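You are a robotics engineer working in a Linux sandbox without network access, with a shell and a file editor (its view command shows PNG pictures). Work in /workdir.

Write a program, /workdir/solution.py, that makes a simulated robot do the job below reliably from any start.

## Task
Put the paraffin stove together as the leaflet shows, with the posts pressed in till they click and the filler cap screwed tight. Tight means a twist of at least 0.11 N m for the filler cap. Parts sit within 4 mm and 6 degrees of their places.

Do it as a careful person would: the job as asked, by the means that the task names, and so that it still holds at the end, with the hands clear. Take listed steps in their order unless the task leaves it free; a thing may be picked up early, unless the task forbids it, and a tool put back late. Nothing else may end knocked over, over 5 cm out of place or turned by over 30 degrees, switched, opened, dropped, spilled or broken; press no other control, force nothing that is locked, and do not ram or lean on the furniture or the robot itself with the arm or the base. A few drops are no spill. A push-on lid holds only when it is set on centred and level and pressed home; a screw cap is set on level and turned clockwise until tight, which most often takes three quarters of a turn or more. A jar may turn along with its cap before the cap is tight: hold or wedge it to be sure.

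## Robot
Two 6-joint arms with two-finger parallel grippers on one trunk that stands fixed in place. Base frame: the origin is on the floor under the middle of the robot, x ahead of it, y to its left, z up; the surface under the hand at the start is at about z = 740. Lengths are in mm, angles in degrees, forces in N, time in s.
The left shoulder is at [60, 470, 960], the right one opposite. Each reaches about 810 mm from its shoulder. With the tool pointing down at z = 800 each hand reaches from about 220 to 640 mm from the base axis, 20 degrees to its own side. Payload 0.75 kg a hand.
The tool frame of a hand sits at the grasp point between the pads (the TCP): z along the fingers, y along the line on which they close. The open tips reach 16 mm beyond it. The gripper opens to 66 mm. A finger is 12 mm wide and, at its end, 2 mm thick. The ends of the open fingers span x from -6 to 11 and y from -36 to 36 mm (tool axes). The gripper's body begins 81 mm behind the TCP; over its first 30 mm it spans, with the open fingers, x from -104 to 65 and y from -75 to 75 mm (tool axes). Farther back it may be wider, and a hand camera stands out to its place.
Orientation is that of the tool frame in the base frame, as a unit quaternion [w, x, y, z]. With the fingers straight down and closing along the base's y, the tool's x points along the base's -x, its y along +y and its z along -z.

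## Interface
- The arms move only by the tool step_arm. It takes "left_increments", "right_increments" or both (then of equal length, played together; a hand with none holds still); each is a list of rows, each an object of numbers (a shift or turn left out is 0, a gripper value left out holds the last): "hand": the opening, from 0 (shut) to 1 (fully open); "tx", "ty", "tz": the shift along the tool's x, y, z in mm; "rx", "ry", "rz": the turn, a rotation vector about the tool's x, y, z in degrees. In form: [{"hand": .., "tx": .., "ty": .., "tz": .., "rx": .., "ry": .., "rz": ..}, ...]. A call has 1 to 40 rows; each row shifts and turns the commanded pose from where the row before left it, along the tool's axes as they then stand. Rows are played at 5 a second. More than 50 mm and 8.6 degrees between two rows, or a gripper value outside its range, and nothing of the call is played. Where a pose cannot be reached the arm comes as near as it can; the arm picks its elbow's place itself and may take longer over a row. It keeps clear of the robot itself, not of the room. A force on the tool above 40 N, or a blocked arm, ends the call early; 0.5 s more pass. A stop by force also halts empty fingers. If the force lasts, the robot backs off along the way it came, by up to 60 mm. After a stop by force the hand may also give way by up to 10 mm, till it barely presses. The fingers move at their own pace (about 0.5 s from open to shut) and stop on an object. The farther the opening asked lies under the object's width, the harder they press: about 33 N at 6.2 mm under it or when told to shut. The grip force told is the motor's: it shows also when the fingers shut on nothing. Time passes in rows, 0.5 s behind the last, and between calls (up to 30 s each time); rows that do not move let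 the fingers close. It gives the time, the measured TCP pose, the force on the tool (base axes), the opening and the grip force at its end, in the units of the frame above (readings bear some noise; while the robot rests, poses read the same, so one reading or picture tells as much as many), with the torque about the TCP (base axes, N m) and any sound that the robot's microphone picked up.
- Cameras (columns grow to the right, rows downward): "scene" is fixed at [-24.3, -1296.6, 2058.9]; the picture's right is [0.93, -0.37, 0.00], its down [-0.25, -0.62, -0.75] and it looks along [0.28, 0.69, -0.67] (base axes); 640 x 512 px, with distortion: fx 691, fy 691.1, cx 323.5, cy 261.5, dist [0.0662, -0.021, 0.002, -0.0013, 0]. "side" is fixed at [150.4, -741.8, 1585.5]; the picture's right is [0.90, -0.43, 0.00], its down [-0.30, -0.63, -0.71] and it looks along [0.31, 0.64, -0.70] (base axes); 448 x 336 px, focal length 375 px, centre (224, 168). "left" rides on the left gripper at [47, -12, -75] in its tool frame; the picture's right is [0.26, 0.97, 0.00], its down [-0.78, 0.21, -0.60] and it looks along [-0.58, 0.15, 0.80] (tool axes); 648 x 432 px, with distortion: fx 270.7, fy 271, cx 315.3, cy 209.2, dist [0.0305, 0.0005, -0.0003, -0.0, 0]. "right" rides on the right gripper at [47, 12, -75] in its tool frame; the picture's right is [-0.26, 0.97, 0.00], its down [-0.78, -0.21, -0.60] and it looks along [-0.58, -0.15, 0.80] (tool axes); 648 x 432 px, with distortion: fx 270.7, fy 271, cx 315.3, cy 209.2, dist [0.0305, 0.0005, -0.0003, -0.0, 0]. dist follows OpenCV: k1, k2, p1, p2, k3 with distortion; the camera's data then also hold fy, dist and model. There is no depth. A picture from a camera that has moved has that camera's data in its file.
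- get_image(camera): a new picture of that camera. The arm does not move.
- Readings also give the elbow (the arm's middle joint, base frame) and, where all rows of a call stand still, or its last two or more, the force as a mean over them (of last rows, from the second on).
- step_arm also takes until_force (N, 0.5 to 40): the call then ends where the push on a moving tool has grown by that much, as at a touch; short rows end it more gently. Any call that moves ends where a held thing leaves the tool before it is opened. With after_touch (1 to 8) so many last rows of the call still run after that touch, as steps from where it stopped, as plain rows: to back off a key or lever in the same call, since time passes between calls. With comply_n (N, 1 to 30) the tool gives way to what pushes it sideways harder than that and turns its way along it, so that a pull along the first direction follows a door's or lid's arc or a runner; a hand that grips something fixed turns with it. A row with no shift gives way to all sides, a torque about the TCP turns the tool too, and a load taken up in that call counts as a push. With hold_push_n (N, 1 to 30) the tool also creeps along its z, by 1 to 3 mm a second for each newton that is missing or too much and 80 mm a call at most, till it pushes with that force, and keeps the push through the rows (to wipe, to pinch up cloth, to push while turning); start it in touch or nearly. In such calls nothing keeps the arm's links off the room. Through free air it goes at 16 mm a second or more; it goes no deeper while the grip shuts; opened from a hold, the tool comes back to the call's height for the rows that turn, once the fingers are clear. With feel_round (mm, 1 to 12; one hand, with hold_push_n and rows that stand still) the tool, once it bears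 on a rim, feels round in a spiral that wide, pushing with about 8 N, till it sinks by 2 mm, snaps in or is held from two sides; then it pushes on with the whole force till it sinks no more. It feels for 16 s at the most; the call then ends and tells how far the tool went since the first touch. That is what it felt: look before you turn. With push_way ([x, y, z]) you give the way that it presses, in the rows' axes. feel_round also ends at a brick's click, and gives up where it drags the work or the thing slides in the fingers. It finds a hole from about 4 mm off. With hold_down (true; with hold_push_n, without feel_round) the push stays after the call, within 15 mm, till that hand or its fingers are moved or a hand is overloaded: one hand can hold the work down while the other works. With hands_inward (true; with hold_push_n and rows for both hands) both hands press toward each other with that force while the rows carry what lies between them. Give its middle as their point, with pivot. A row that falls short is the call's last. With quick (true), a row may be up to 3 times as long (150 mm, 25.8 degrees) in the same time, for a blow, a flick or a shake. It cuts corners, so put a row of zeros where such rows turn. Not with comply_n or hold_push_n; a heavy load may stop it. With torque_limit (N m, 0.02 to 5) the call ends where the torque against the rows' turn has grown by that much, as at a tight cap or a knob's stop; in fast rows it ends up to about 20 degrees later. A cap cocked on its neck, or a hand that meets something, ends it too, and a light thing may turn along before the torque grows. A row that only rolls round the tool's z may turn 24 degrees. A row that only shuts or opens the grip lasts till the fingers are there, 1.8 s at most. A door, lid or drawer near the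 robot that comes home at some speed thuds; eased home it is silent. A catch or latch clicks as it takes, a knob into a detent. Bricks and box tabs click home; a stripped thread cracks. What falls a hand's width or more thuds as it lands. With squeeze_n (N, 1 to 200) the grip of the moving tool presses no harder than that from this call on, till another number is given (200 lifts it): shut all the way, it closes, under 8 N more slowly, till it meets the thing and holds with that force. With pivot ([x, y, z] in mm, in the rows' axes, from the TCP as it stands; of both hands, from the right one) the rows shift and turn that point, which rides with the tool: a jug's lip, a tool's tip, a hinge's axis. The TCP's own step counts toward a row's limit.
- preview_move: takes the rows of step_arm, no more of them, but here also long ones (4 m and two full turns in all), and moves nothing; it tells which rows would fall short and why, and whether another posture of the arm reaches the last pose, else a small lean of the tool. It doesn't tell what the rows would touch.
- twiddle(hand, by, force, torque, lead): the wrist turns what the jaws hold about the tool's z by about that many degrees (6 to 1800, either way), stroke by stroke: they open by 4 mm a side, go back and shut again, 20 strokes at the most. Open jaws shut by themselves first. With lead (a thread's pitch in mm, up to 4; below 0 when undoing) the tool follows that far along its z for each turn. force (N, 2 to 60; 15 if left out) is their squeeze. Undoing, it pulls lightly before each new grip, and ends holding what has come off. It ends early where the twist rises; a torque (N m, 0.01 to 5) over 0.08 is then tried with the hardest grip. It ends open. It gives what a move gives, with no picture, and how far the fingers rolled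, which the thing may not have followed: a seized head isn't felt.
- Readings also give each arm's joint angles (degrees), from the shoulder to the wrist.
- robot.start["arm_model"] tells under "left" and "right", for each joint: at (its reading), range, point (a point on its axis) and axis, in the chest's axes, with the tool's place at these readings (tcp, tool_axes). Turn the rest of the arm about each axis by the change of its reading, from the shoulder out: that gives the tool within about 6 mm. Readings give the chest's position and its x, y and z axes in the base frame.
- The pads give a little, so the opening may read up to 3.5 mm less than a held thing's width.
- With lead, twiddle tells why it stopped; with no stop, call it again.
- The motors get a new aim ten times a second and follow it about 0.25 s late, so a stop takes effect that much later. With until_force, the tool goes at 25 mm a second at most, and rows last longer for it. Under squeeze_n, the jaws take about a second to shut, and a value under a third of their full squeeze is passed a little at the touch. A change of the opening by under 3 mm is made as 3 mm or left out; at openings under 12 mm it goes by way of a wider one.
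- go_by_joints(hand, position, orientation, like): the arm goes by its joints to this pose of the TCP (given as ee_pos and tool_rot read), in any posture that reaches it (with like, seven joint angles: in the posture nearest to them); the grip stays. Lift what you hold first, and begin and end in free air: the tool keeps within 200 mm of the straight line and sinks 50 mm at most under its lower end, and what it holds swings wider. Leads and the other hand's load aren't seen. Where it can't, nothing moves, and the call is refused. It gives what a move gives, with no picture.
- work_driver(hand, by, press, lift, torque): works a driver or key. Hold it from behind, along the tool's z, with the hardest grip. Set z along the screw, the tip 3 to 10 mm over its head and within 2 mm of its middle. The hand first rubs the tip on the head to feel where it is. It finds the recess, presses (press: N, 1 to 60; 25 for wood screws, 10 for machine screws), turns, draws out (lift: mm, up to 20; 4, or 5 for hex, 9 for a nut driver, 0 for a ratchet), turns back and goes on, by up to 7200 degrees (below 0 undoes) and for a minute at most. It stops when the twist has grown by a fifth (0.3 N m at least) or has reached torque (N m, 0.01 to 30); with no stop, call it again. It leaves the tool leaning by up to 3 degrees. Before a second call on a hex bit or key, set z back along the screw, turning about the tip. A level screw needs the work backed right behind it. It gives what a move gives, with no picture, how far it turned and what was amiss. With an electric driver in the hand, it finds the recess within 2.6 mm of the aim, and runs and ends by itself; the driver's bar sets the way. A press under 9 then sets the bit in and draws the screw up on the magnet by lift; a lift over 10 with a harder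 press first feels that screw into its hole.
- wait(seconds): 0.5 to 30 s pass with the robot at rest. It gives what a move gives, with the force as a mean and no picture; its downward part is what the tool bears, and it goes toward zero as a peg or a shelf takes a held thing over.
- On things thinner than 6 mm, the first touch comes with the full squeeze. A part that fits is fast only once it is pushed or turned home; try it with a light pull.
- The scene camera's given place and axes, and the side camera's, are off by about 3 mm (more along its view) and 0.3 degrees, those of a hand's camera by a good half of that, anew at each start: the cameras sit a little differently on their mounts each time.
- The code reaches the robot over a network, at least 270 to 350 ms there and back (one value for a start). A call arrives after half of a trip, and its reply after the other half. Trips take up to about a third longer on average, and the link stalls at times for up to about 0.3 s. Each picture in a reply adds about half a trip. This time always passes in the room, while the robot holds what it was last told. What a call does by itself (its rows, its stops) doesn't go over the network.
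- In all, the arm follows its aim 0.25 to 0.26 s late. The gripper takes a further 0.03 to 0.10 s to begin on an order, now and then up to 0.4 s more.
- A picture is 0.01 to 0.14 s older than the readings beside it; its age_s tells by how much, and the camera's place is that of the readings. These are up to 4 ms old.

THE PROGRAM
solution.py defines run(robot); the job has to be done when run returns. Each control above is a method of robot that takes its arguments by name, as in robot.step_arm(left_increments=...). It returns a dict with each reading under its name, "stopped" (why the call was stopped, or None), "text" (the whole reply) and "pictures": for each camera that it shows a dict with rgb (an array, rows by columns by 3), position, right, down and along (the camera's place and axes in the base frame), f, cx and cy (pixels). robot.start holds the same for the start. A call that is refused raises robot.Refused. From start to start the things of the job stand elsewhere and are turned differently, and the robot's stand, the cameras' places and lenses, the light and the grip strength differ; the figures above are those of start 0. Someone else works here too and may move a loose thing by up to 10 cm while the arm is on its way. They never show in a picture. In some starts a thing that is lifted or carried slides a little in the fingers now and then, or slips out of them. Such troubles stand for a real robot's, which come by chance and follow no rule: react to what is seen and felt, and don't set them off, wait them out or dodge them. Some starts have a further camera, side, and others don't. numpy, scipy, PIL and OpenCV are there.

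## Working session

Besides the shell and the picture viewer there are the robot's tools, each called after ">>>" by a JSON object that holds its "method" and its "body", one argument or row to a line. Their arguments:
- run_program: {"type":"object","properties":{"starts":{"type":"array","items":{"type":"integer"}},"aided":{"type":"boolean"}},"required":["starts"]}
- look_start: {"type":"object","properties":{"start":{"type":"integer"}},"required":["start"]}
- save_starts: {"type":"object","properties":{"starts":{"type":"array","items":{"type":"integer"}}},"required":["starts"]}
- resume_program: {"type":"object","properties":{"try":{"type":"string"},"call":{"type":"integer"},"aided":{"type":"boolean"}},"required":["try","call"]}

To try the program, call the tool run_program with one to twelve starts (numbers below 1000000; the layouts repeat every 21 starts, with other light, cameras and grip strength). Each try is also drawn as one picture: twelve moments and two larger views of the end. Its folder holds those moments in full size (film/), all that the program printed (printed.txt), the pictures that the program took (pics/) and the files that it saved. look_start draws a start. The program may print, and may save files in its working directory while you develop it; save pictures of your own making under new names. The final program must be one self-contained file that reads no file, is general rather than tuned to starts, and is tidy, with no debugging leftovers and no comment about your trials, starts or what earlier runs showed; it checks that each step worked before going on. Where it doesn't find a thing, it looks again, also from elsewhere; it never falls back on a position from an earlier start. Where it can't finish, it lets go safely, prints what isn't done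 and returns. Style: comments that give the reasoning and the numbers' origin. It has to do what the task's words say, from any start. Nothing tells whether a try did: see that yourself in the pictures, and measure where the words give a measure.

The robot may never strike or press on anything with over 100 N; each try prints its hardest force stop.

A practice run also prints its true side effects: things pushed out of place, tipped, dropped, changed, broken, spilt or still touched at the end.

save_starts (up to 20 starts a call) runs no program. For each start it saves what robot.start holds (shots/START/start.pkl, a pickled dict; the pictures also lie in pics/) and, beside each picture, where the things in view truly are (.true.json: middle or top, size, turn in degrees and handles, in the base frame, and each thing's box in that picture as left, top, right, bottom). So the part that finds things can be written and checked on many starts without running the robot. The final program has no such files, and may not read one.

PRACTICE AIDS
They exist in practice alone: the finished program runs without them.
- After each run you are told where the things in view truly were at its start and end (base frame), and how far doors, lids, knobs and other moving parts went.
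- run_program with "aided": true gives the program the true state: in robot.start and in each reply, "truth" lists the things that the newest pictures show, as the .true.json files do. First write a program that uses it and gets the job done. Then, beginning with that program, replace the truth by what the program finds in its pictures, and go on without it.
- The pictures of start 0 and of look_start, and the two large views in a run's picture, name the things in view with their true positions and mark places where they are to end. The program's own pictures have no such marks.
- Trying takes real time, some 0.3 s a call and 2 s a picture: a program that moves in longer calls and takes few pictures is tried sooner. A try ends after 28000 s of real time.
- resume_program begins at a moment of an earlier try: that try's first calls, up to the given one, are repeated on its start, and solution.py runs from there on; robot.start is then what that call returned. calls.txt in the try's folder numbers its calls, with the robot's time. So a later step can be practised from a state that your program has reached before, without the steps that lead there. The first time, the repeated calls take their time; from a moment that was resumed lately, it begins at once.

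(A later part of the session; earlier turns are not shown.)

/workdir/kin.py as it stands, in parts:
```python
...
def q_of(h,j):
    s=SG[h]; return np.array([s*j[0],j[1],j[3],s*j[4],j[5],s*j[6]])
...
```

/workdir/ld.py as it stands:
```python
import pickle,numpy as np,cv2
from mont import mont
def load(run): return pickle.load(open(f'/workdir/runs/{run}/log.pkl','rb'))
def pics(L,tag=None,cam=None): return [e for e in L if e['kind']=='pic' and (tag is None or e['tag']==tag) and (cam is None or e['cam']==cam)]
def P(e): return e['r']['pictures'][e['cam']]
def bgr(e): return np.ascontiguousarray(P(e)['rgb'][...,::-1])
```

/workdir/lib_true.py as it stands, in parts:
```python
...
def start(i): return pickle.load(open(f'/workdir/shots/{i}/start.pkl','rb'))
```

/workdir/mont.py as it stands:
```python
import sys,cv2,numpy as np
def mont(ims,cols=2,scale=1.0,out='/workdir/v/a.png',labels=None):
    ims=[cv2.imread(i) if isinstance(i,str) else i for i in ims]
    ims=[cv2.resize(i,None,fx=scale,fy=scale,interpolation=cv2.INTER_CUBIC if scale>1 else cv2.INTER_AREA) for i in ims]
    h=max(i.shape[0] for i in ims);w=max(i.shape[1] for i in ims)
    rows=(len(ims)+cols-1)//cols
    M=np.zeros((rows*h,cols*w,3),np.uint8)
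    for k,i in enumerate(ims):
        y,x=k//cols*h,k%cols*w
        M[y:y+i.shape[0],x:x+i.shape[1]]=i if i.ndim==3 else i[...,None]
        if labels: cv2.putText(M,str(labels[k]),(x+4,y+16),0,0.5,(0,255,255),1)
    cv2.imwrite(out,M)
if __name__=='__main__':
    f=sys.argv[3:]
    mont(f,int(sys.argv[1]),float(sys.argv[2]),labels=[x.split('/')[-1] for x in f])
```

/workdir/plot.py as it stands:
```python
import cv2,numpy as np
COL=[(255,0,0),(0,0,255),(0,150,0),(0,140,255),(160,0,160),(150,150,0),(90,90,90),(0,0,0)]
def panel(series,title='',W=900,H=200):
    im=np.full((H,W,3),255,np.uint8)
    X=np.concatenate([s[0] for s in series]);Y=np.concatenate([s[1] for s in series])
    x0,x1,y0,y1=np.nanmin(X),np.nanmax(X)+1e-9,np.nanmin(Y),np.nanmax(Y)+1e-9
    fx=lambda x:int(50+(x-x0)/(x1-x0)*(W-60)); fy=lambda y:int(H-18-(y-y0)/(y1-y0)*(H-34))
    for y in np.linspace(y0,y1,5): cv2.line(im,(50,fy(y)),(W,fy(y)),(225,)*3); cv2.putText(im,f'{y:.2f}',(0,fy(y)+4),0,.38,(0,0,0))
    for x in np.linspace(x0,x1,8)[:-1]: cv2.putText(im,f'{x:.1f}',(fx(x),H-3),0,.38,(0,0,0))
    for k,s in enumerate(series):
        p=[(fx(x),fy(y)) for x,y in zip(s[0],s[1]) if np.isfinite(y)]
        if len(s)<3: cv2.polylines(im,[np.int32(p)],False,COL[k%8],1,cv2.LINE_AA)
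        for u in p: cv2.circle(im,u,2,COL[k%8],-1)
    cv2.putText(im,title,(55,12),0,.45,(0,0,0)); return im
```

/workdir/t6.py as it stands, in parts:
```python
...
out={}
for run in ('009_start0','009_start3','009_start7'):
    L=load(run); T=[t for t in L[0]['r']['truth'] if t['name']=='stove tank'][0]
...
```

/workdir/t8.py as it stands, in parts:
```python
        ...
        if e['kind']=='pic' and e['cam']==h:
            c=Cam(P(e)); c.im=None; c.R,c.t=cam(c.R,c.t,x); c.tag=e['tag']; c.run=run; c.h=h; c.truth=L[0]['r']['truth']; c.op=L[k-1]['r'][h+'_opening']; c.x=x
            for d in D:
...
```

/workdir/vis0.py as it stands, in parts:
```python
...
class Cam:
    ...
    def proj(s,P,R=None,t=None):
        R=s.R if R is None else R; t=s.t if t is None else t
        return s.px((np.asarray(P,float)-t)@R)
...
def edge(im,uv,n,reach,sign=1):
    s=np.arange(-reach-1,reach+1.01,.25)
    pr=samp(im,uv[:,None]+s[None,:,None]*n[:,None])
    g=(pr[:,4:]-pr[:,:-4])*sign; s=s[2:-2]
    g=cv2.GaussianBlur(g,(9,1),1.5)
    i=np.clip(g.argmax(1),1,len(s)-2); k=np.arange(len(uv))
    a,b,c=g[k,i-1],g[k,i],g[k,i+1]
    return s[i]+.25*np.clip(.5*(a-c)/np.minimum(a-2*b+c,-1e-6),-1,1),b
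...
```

View /workdir/v/a.png

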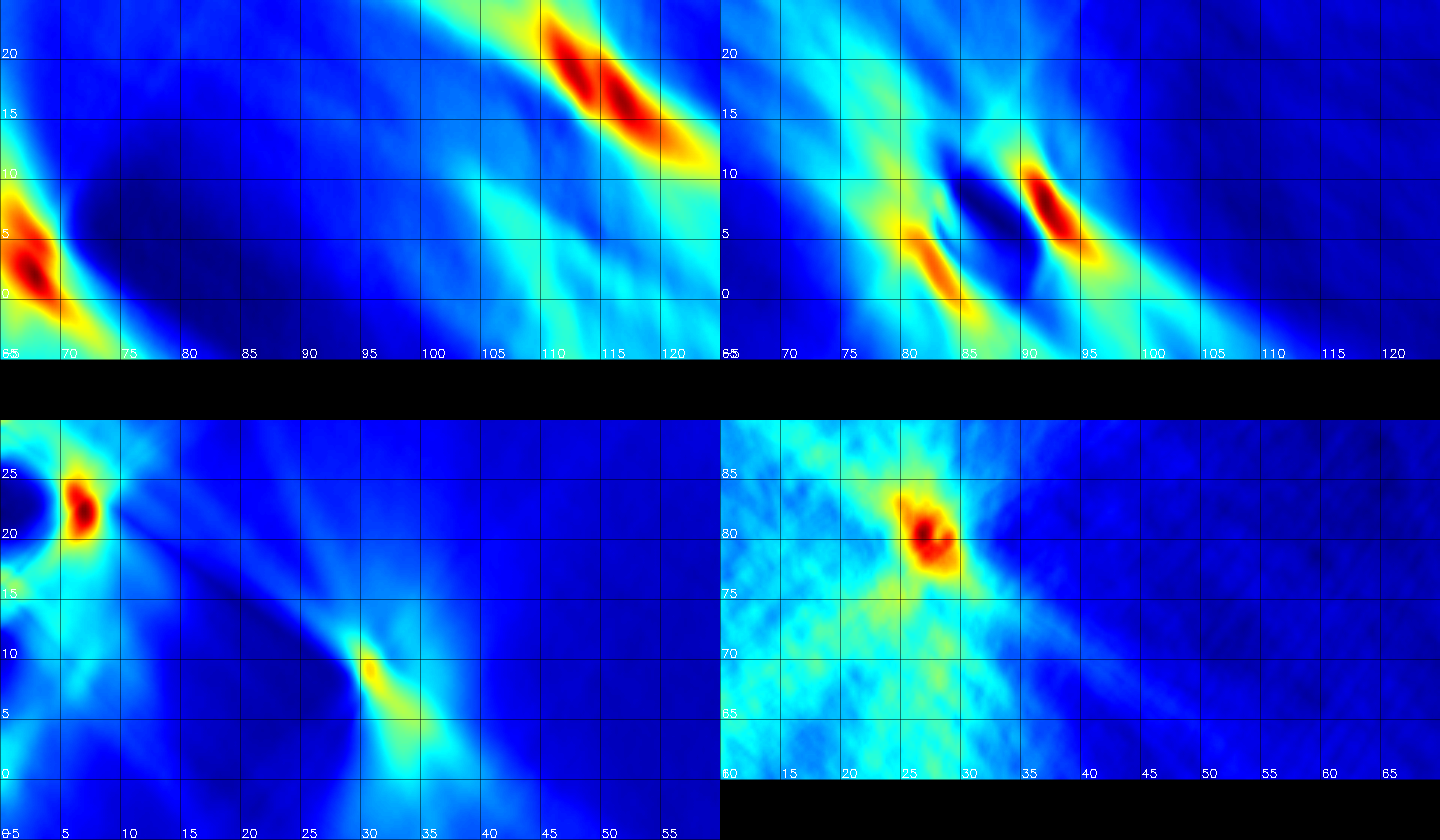

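View /workdir/v/b.png

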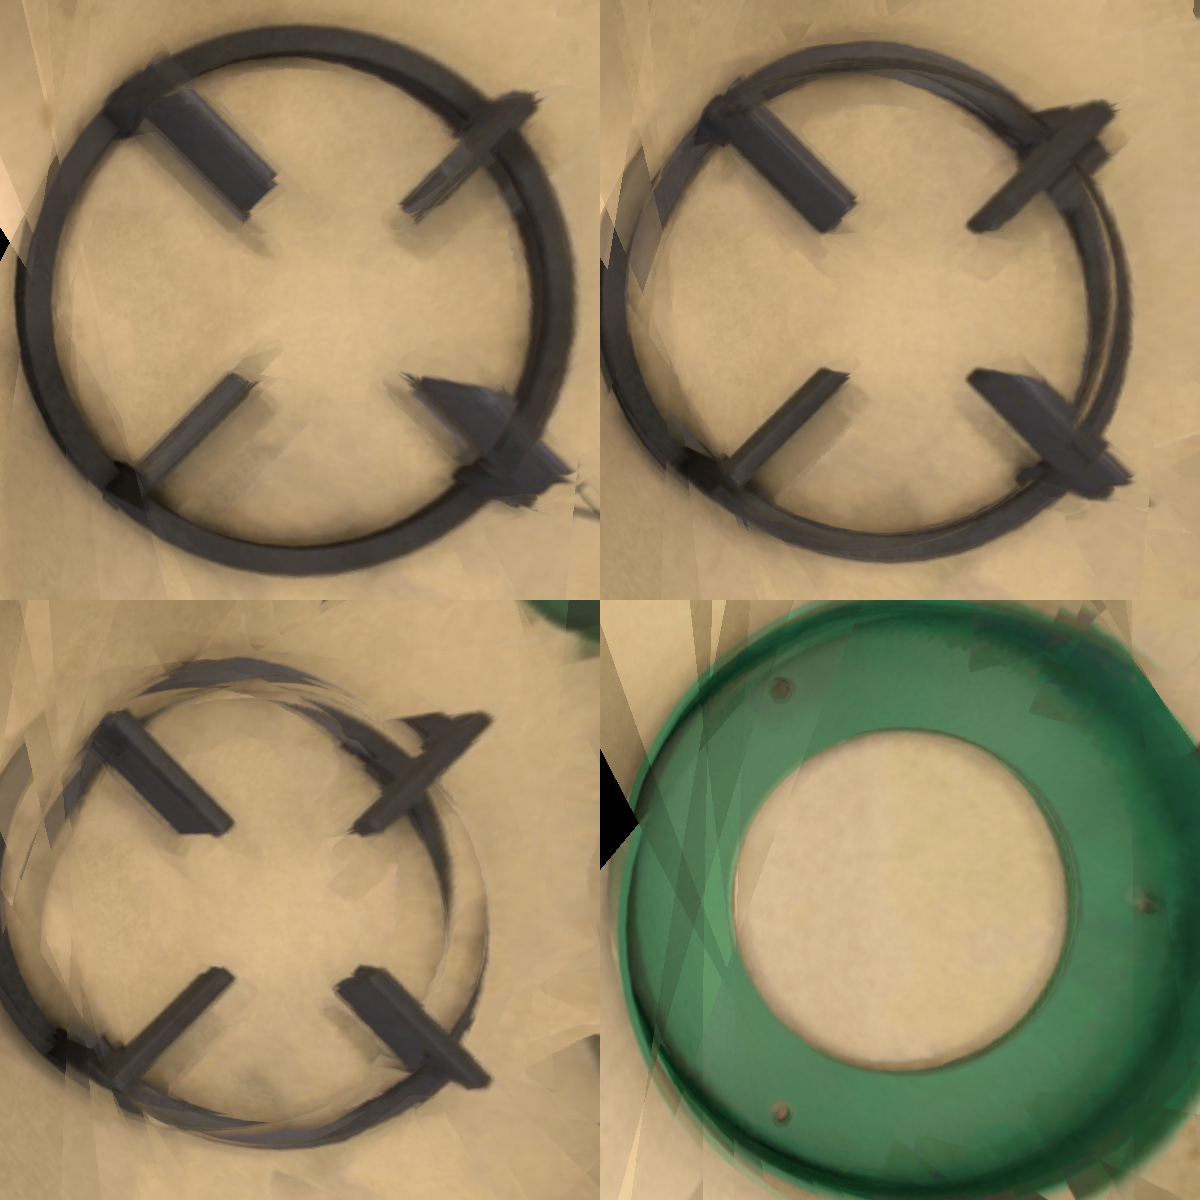

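```bash
cd /workdir
cat > t12.py <<'E'
from t9 import *
ims=[]
for h in ('left','right'):
  for c in [c for c in V if c.tag=='finger' and c.run=='009_start3' and c.h==h][:4]:
    im=(255*(c.rgb[100:260,170:470,::-1]/255.)**.6).astype(np.uint8); im=cv2.resize(im,None,fx=3,fy=3,interpolation=cv2.INTER_CUBIC)
    for x in range(180,470,20): cv2.putText(im,str(x),((x-170)*3,12),0,.4,(0,0,255)); im[:20,(x-170)*3+1]=0
    for y in range(120,260,20): cv2.putText(im,str(y),(0,(y-100)*3),0,.4,(0,0,255)); im[(y-100)*3+1,:30]=0
    cv2.putText(im,f'{h} {c.op}',(400,470),0,.6,(0,0,255)); ims.append(im)
mont([ims[i] for i in (0,4,1,5,2,6)],2)
E
python3 t12.py
```

```text
(no output)
```

View /workdir/v/a.png

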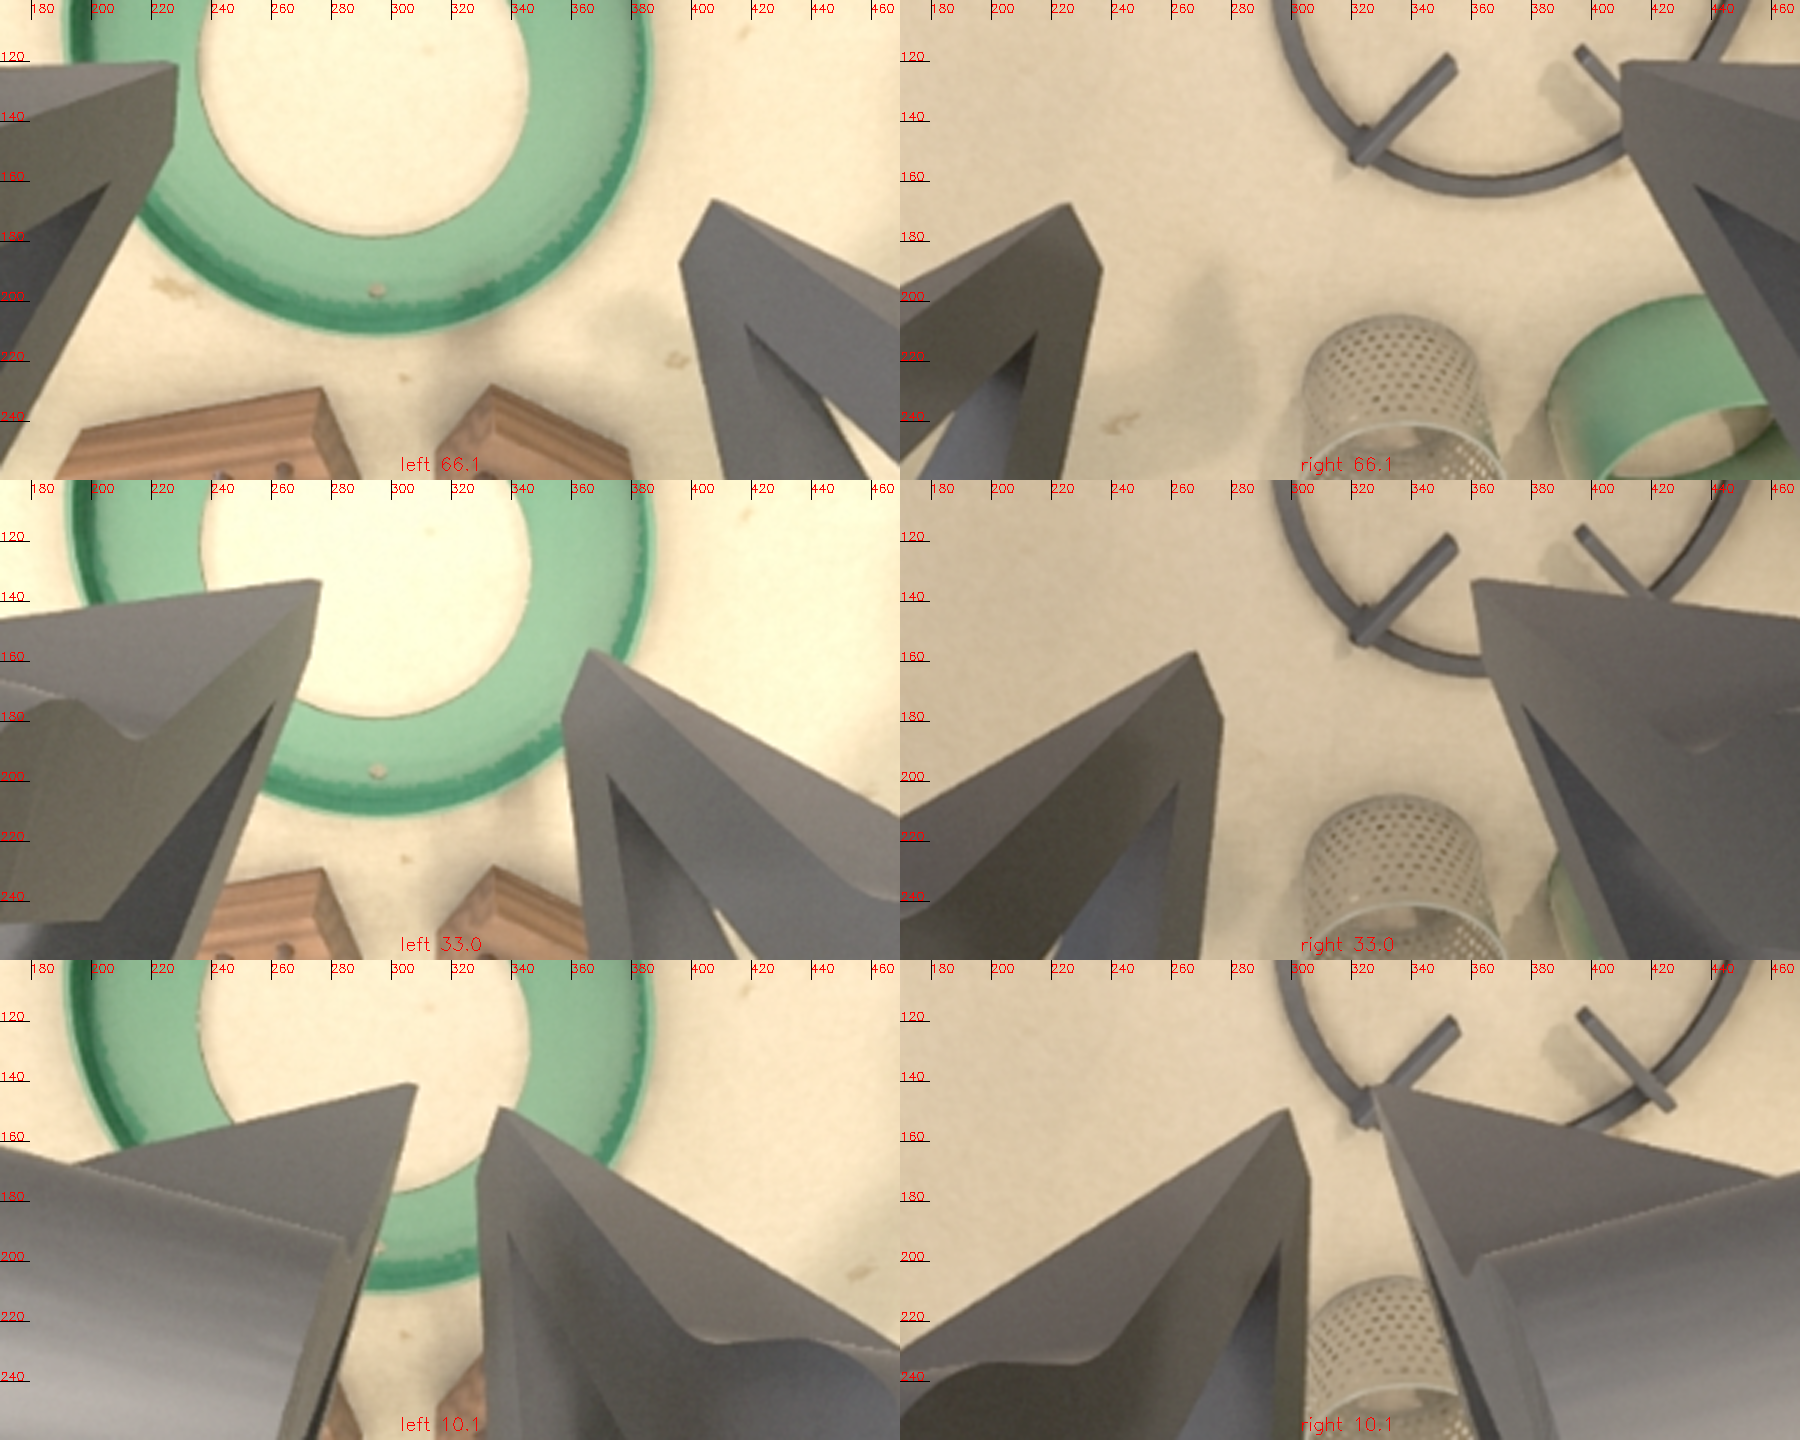

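```bash
cd /workdir; cat > t13.py <<'E'
from t9 import *; from lib_true import start
from scipy.sparse import lil_matrix
def mount(h):
    t=np.array([47.3,12.7*SG[h],-75]); a=np.array([0,0,-10])-t; a/=np.linalg.norm(a); r=np.cross([0,0,-1],a); r/=np.linalg.norm(r); r*=np.sign(r[1])
    return np.c_[r,np.cross(a,r),a],t
c0=[c for c in V if c.tag=='finger'][0]
# lines: endpoints (x,dy,z); A,C parametrised by z=14 and z=-10; B by x=4,-4
def ends(g): return [np.array([[g[0],g[1],13],[g[2],g[3],-10]]),np.array([[3.5,g[4],g[5]],[-3.5,g[6],g[7]]]),np.array([[g[8],g[9],13],[g[10],g[11],-15]])]
def pts(g,k,s,op,f): e=ends(g)[k]; p=e[0]+np.asarray(f)[:,None]*(e[1]-e[0]); p[:,1]=s*(p[:,1]+op/2); return p
def pr(h,m,p): R,t=mount(h); return c0.proj(p,rv(m[:3])@R,t+m[3:])
def dist(u2,u): d=u2[1]-u2[0]; d/=np.linalg.norm(d); return (u-u2[0])@[d[1],-d[0]]
picks=[(66,-1,0,[(170,122),(224,120)]),(33,-1,0,[(170,146),(273,133)]),(10,-1,0,[(200,166),(305,141)]),(66,1,0,[(408,166),(469,196)]),(33,1,0,[(367,156),(469,212)]),(10,1,0,[(338,149),(469,229)]),
 (66,-1,1,[(229,122),(227,148)]),(33,-1,1,[(276,134),(273,158)]),(66,1,1,[(407,167),(396,187)]),(33,1,1,[(366,157),(356,179)]),(10,1,1,[(336,149),(328,172)]),
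 (66,-1,2,[(227,148),(170,250)]),(33,-1,2,[(273,158),(227,260)]),(66,1,2,[(396,187),(411,260)]),(33,1,2,[(356,179),(366,260)]),(10,1,2,[(328,172),(331,260)])]
g0=np.array([6,3,11,12,0,16,0,16,-6,0,-11,0.])
r=least_squares(lambda x:np.concatenate([dist(pr('left',np.r_[0,0,0,x[12:]],pts(x,k,s,op,[0,1])),np.array(u,float)) for op,s,k,u in picks]+[(x-np.r_[g0,0,0,0])*.05]),np.r_[g0,0,0,0]); g=r.x[:12]; print(r.x)
D=[(('r',c.run,c.h),c.h,c.op,c.rgb) for c in V if c.tag=='finger' and c.op>20]
for i in range(40):
    s=start(i); D+=[((i,h),h,s[h+'_opening'],s['pictures'][h]['rgb']) for h in SH]
keys=sorted({d[0] for d in D},key=str); M={k:np.zeros(6) for k in keys}
f=np.linspace(0,1,12)
for it,reach in enumerate((12,5,2,2)):
    O=[]
    for key,h,op,rgb in D:
        im=np.sqrt(rgb.astype(np.float32).sum(2))*8; o=[]
        for s in(-1,1):
            cen=pr(h,M[key],np.array([0,s*(op/2+5),0.]))
            for k in range(3):
                u=pr(h,M[key],pts(g,k,s,op,f)); d=u[-1]-u[0]; n=np.array([d[1],-d[0]])/np.linalg.norm(d); n*=np.sign((u.mean(0)-cen)@n)
                e,w=edge(im,u,np.tile(n,(12,1)),reach); ok_=w>6
                if ok_.sum(): o.append((s,k,f[ok_],(u+e[:,None]*n)[ok_],n))
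        O.append(o)
    def res(g,m,i): key,h,op,_=D[i]; return np.concatenate([dist(pr(h,m,pts(g,k,s,op,[0,.5,1]))[[0,2]],u) for s,k,ff,u,n in O[i]])
    def res(g,m,i):
        key,h,op,_=D[i]; return np.concatenate([(pr(h,m,pts(g,k,s,op,ff))-u)@n for s,k,ff,u,n in O[i]])
    for sub in range(2 if it<2 else 4):
        H=np.zeros((12,12)); b=np.zeros(12)
        for key in keys:
            I=[i for i,d in enumerate(D) if d[0]==key]
            F=lambda x:np.concatenate([res(x[6:],x[:6],i) for i in I])/.6
            x=np.r_[M[key],g]; r0=F(x); J=np.array([(F(x+1e-4*e)-r0)/1e-4 for e in np.eye(18)]).T
            w=1/(1+(r0/(1 if it else 6))**2); A=J.T@(w[:,None]*J); bb=J.T@(w*r0); Pm=np.diag(1/np.array([.15]*3+[1.2]*3)**2)
            A[:6,:6]+=Pm; bb[:6]+=Pm@M[key]; Ai=np.linalg.inv(A[:6,:6]); M[key]=M[key]-Ai@bb[:6]
            H+=A[6:,6:]-A[6:,:6]@Ai@A[:6,6:]; b+=bb[6:]-A[6:,:6]@Ai@bb[:6]
        if it and sub%2==0: g=g-np.linalg.solve(H+np.eye(12)*.01,b)
    A=np.array(list(M.values())); print(g,A.mean(0),A.std(0),np.median(abs(np.concatenate([res(g,M[d[0]],i) for i,d in enumerate(D)]))))
for h in SH: A=np.array([M[k] for k in keys if k[-1]==h]); print(h,A.mean(0),A.std(0))
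for k in keys:
    if k[0]=='r': print(k,M[k],M[(int(k[1][-1]),k[2])])
E
python3 t13.py
```

```text
[  8.21   2.16  13.12  12.35   0.03  16.1   -0.23  15.63  -2.72  -0.03 -16.34   4.59  -1.76  -0.23  -0.25]
[  8.21   2.16  13.12  12.35   0.03  16.1   -0.23  15.63  -2.72  -0.03 -16.34   4.59] [-0.07 -0.02  0.   -0.67  0.    0.4 ] [0.27 0.12 0.29 1.18 1.05 1.79] 0.4551503131555663
[  8.72   2.88  13.73  12.18   0.01  16.12  -0.15  15.27  -2.47   0.1  -12.54   2.99] [-0.02 -0.    0.01 -0.14  0.1   0.03] [0.07 0.03 0.08 1.19 1.05 1.57] 0.1964573147772561
[  8.73   3.18  13.68  12.49  -0.04  16.02  -0.06  15.17  -2.48   0.12 -12.39   2.91] [-0.02  0.    0.02  0.    0.12  0.02] [0.07 0.04 0.09 1.22 1.06 1.51] 0.13214122503433795
[  8.73   3.12  13.68  12.47  -0.06  16.01  -0.    15.17  -2.45   0.11 -12.39   2.92] [-0.02  0.    0.02  0.    0.13  0.  ] [0.07 0.04 0.09 1.22 1.08 1.51] 0.13474058447681903
left [-0.03  0.02  0.04  0.13  0.33  0.03] [0.07 0.04 0.09 1.08 1.09 1.38]
right [-0.   -0.02  0.   -0.13 -0.08 -0.03] [0.06 0.04 0.1  1.33 1.03 1.63]
('r', '009_start0', 'left') [-0.16  0.1   0.22 -0.38  2.41  2.8 ] [-0.15  0.05  0.2  -0.37  2.39  2.8 ]
('r', '009_start0', 'right') [ 0.02  0.04 -0.02  0.61 -0.14  0.74] [-0.02 -0.    0.01  0.7  -0.09  0.56]
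('r', '009_start3', 'left') [ 0.01  0.07  0.25 -0.95 -0.12 -1.1 ] [-0.11  0.02  0.18 -0.88 -0.42 -1.08]
('r', '009_start3', 'right') [-0.03 -0.02 -0.08 -1.32 -1.63  1.47] [ 0.02 -0.02 -0.03 -1.32 -1.47  1.43]
('r', '009_start7', 'left') [-0.05  0.    0.09  0.35  0.75 -0.36] [-0.08 -0.    0.06  0.31  0.68 -0.22]
('r', '009_start7', 'right') [-0.04 -0.09  0.04 -1.96  0.48  2.3 ] [-0.02 -0.05 -0.02 -1.96  0.49  2.15]
```

```bash
cd /workdir
cat > t14.py <<'E'
from ld import *; from vis0 import *
def lev(h,q):
    p,R,O,A=fk(h,q,True); c=O[3]+R[:,2]*90
    ms=[(1,.8,(O[1]+O[2])/2),(2,.8,(O[2]+O[3])/2),(5,.9,c)]
    return np.array([sum(A[j]@np.cross(c-O[j],[0,0,-9.81e-3*m]) for l,m,c in ms if l>=j) for j in range(6)])
for run in ('009_start0','009_start3','009_start7'):
  L=load(run)
  for h in SH:
    M=[e for e in L if e['kind']=='move' and e['h']==h]; X=[]
    for a,b in zip(M,M[1:]):
        (p0,R0),(p1,R1)=a['cmd'][h],b['cmd'][h]; qc=ik(h,p1,R1)
        d=np.linalg.norm(p1-p0)
        if d<20: continue
        f=1-.15; qp=ik(h,p0+(p1-p0)*f,R0@rv(lg(R0.T@R1)*f))
        if qp is None or qc is None: continue
        X.append((qc-qp,q_of(h,b['r'][h+'_joint angles'])-qc,lev(h,qc),qc))
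    dq,e,t,q=map(np.array,zip(*X)); o=f'{run[4:]} {h:5s}'
    for j in range(6):
        k=abs(dq[:,j])>.5; s=np.sign(dq[k,j]); A=np.c_[s*0+1,-s,t[k,j],-s*abs(t[k,j])] if j in(1,2) else np.c_[s*0+1,-s]
        r=least_squares(lambda x:A@x-e[k,j],np.zeros(A.shape[1]),loss='soft_l1',f_scale=.2); o+=f' |{r.x}{np.std(r.fun):.2f}'
    print(o)
print(t.mean(0),t.std(0))
E
python3 t14.py
```

```text
start0 left  |[-0.06  0.13]0.13 |[-0.3   0.34  0.16  0.11]0.28 |[ 1.6   2.9  -0.46 -0.66]0.37 |[0.34 0.14]0.39 |[0.39 0.23]0.29 |[-0.16  0.23]0.28
start0 right |[-0.1   0.07]0.19 |[-0.47  0.35  0.1   0.09]0.21 |[ 1.34  1.56 -0.32 -0.32]0.24 |[0.22 0.01]0.85 |[-0.01  0.37]0.35 |[-0.13  0.03]0.79
start3 left  |[-0.09  0.06]0.20 |[0.01 0.22 0.09 0.11]0.20 |[-0.64  0.93  0.16 -0.12]0.29 |[0.2  0.18]0.39 |[0.3 0.3]0.33 |[0.13 0.2 ]0.33
start3 right |[-0.09  0.1 ]0.25 |[-0.1   0.36  0.07  0.11]0.43 |[ 1.45  0.54 -0.32  0.  ]0.39 |[0.21 0.08]1.00 |[-0.04  0.33]0.41 |[-0.11 -0.02]0.89
start7 left  |[-0.33  0.1 ]0.26 |[-0.   -0.06  0.19  0.16]0.27 |[-0.37  0.9   0.29 -0.1 ]0.20 |[1.59 0.08]0.66 |[-0.14  0.31]0.33 |[-0.88  0.26]0.68
start7 right |[-0.11  0.08]0.12 |[-0.3   0.48  0.12  0.1 ]0.32 |[ 1.35  0.7  -0.34 -0.06]0.36 |[0.61 0.02]0.70 |[-0.    0.33]0.40 |[-0.18  0.07]0.65
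[ 0.    6.77  3.79  0.01  0.22 -0.  ] [0.   2.26 0.34 0.19 0.15 0.  ]
```

```bash
cd /workdir && ls && cat kin.py && cat dev.py
```

```text
__pycache__
dev.py
kin.py
ld.py
lib_true.py
mont.py
pics
plot.py
runs
shots
solution.py
start0
t1.py
t10.py
t11.py
t12.py
t13.py
t14.py
t2.py
t3.py
t4.py
t5.py
t6.py
t7.py
t8.py
t9.py
v
vis0.py
import numpy as np
from scipy.spatial.transform import Rotation as Rot
def R_of(q): return Rot.from_quat([q[1],q[2],q[3],q[0]]).as_matrix()
def rx(a): c,s=np.cos(np.radians(a)),np.sin(np.radians(a)); return np.array([[1,0,0],[0,c,-s],[0,s,c]])
def ry(a): c,s=np.cos(np.radians(a)),np.sin(np.radians(a)); return np.array([[c,0,s],[0,1,0],[-s,0,c]])
def rz(a): c,s=np.cos(np.radians(a)),np.sin(np.radians(a)); return np.array([[c,-s,0],[s,c,0],[0,0,1]])
def rv(v): return Rot.from_rotvec(v,degrees=True).as_matrix()
def lg(R): return Rot.from_matrix(R).as_rotvec(degrees=True)
DOWN=np.diag([-1.,1,-1])
def ori(head=0,lean=0,roll=0): return rz(head)@ry(-lean)@DOWN@rz(roll)
SH={'left':np.array([60,470,960.]),'right':np.array([60,-470,960.])}
SG={'left':-1,'right':1}
L1,L2,L3,OFF=305.85,300.,199.7,11.23
# q: azimuth, shoulder, elbow, forearm roll, wrist pitch, wrist roll (right-arm signs)
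def q_of(h,j):
    s=SG[h]; return np.array([s*j[0],j[1],j[3],s*j[4],j[5],s*j[6]])
def fk(h,q,frames=False):
    R1=rz(q[0]); R2=R1@ry(q[1]); E=SH[h]+R2@ry(OFF)@[0,0,L1]
    R3=R2@ry(q[2]); W=E+R3@[0,0,L2]
    R4=R3@rz(q[3]); R5=R4@ry(q[4]); R6=R5@rz(q[5])
    p=W+R6[:,2]*L3
    if frames: return p,R6,[SH[h],SH[h],E,W,W,W],[R1[:,2],R2[:,1],R3[:,1],R4[:,2],R5[:,1],R6[:,2]]
    return p,R6
def ik(h,p,R):
    W=np.asarray(p)-R[:,2]*L3-SH[h]; d=np.linalg.norm(W)
    if d>L1+L2-0.01: return None
    a=np.degrees(np.arctan2(W[1],W[0])); b=np.degrees(np.arctan2(np.hypot(W[0],W[1]),W[2]))
    u=b-np.degrees(np.arccos((L1**2+d*d-L2**2)/(2*L1*d))); f=b+np.degrees(np.arccos((L2**2+d*d-L1**2)/(2*L2*d)))
    M=(rz(a)@ry(f)).T@R
    e=Rot.from_matrix(M).as_euler('ZYZ',degrees=True)
    return np.array([a,u-OFF,f-u+OFF,*e])
def ok(h,p,R,margin=8):
    q=ik(h,p,R)
    return q is not None and np.linalg.norm(np.asarray(p)-R[:,2]*L3-SH[h])<L1+L2-margin and q[1]<68 and q[4]<122 and abs(q[5])<170 and abs(q[3])<120
def azim(h,p): d=np.asarray(p)[:2]-SH[h][:2]; return np.degrees(np.arctan2(d[1],d[0]))
import numpy as np, pickle, time
from kin import *
np.set_printoptions(precision=2,suppress=True,linewidth=200)
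CAM={'left':np.array([47,-12,-75.]),'right':np.array([47,12,-75.])}
class Dev:
    def __init__(s,robot):
        s.r=robot; s.last=dict(robot.start); s.log=[]
        s.cmd={h:[s.p(h),s.R(h)] for h in SH}
        s.log.append(dict(kind='start',r=robot.start))
    def p(s,h): return np.array(s.last[h+'_ee_pos'])
    def R(s,h): return R_of(s.last[h+'_tool_rot'])
    def take(s,r,kind,**kw):
        s.last.update(r); s.log.append(dict(kind=kind,r=r,cmd={h:list(v) for h,v in s.cmd.items()},**kw)); return r
    def rows(s,h,p,R,speed=35,hand=None,still=0,turn=7):
        p0,R0=s.cmd[h]; p=np.array(p,float); v=lg(R0.T@R)
        n=int(max(1,np.ceil(np.linalg.norm(p-p0)/speed),np.ceil(np.linalg.norm(v)/turn)))
        rows=[];Rc=R0
        for i in range(n):
            d=Rc.T@(p-p0)/n
            rows.append(dict(tx=d[0],ty=d[1],tz=d[2],rx=v[0]/n,ry=v[1]/n,rz=v[2]/n))
            if hand is not None: rows[-1]['hand']=hand
            Rc=Rc@rv(v/n)
        return rows+[dict(tx=0.)]*still
    def send(s,h,p,R,speed=35,hand=None,still=0,**kw):
        rows=s.rows(h,p,R,speed,hand,still)
        r=s.r.step_arm(**{h+'_increments':rows},**kw)
        s.cmd[h]=[np.array(p,float),R]; s.take(r,'move',h=h)
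        extra=[l for l in r['text'].split('\n') if not any(l.startswith(k) for k in ('t:','left_','right_','chest','left joints','right joints'))]
        if r['stopped'] or extra: print('  !!',r['stopped'],extra)
        return r
    def goto(s,h,p,R,it=1,**kw):
        p=np.array(p,float)
        for k in range(it):
            dp=s.cmd[h][0]-s.p(h); dR=s.cmd[h][1]@s.R(h).T
            s.send(h,p+dp,dR@R,**kw)
        return s.p(h)-p,lg(s.R(h)@R.T)
    def pic(s,c,tag=''):
        r=s.r.get_image(camera=c)
        s.log.append(dict(kind='pic',cam=c,r=r,tag=tag,state={k:v for k,v in s.last.items() if k not in('pictures','truth','text','arm_model')})); return r['pictures'][c]
    def save(s): pickle.dump(s.log,open('log.pkl','wb'))
def view(h,target,head,lean,dist,roll=0,off=16,side=0):
    R=ori(head,lean,roll)
    ray=np.array([-np.sin(np.radians(off)),-CAM[h][1]/100+side,np.cos(np.radians(off))]); ray/=np.linalg.norm(ray)
    return np.asarray(target)-R@(ray*dist+CAM[h]),R
```

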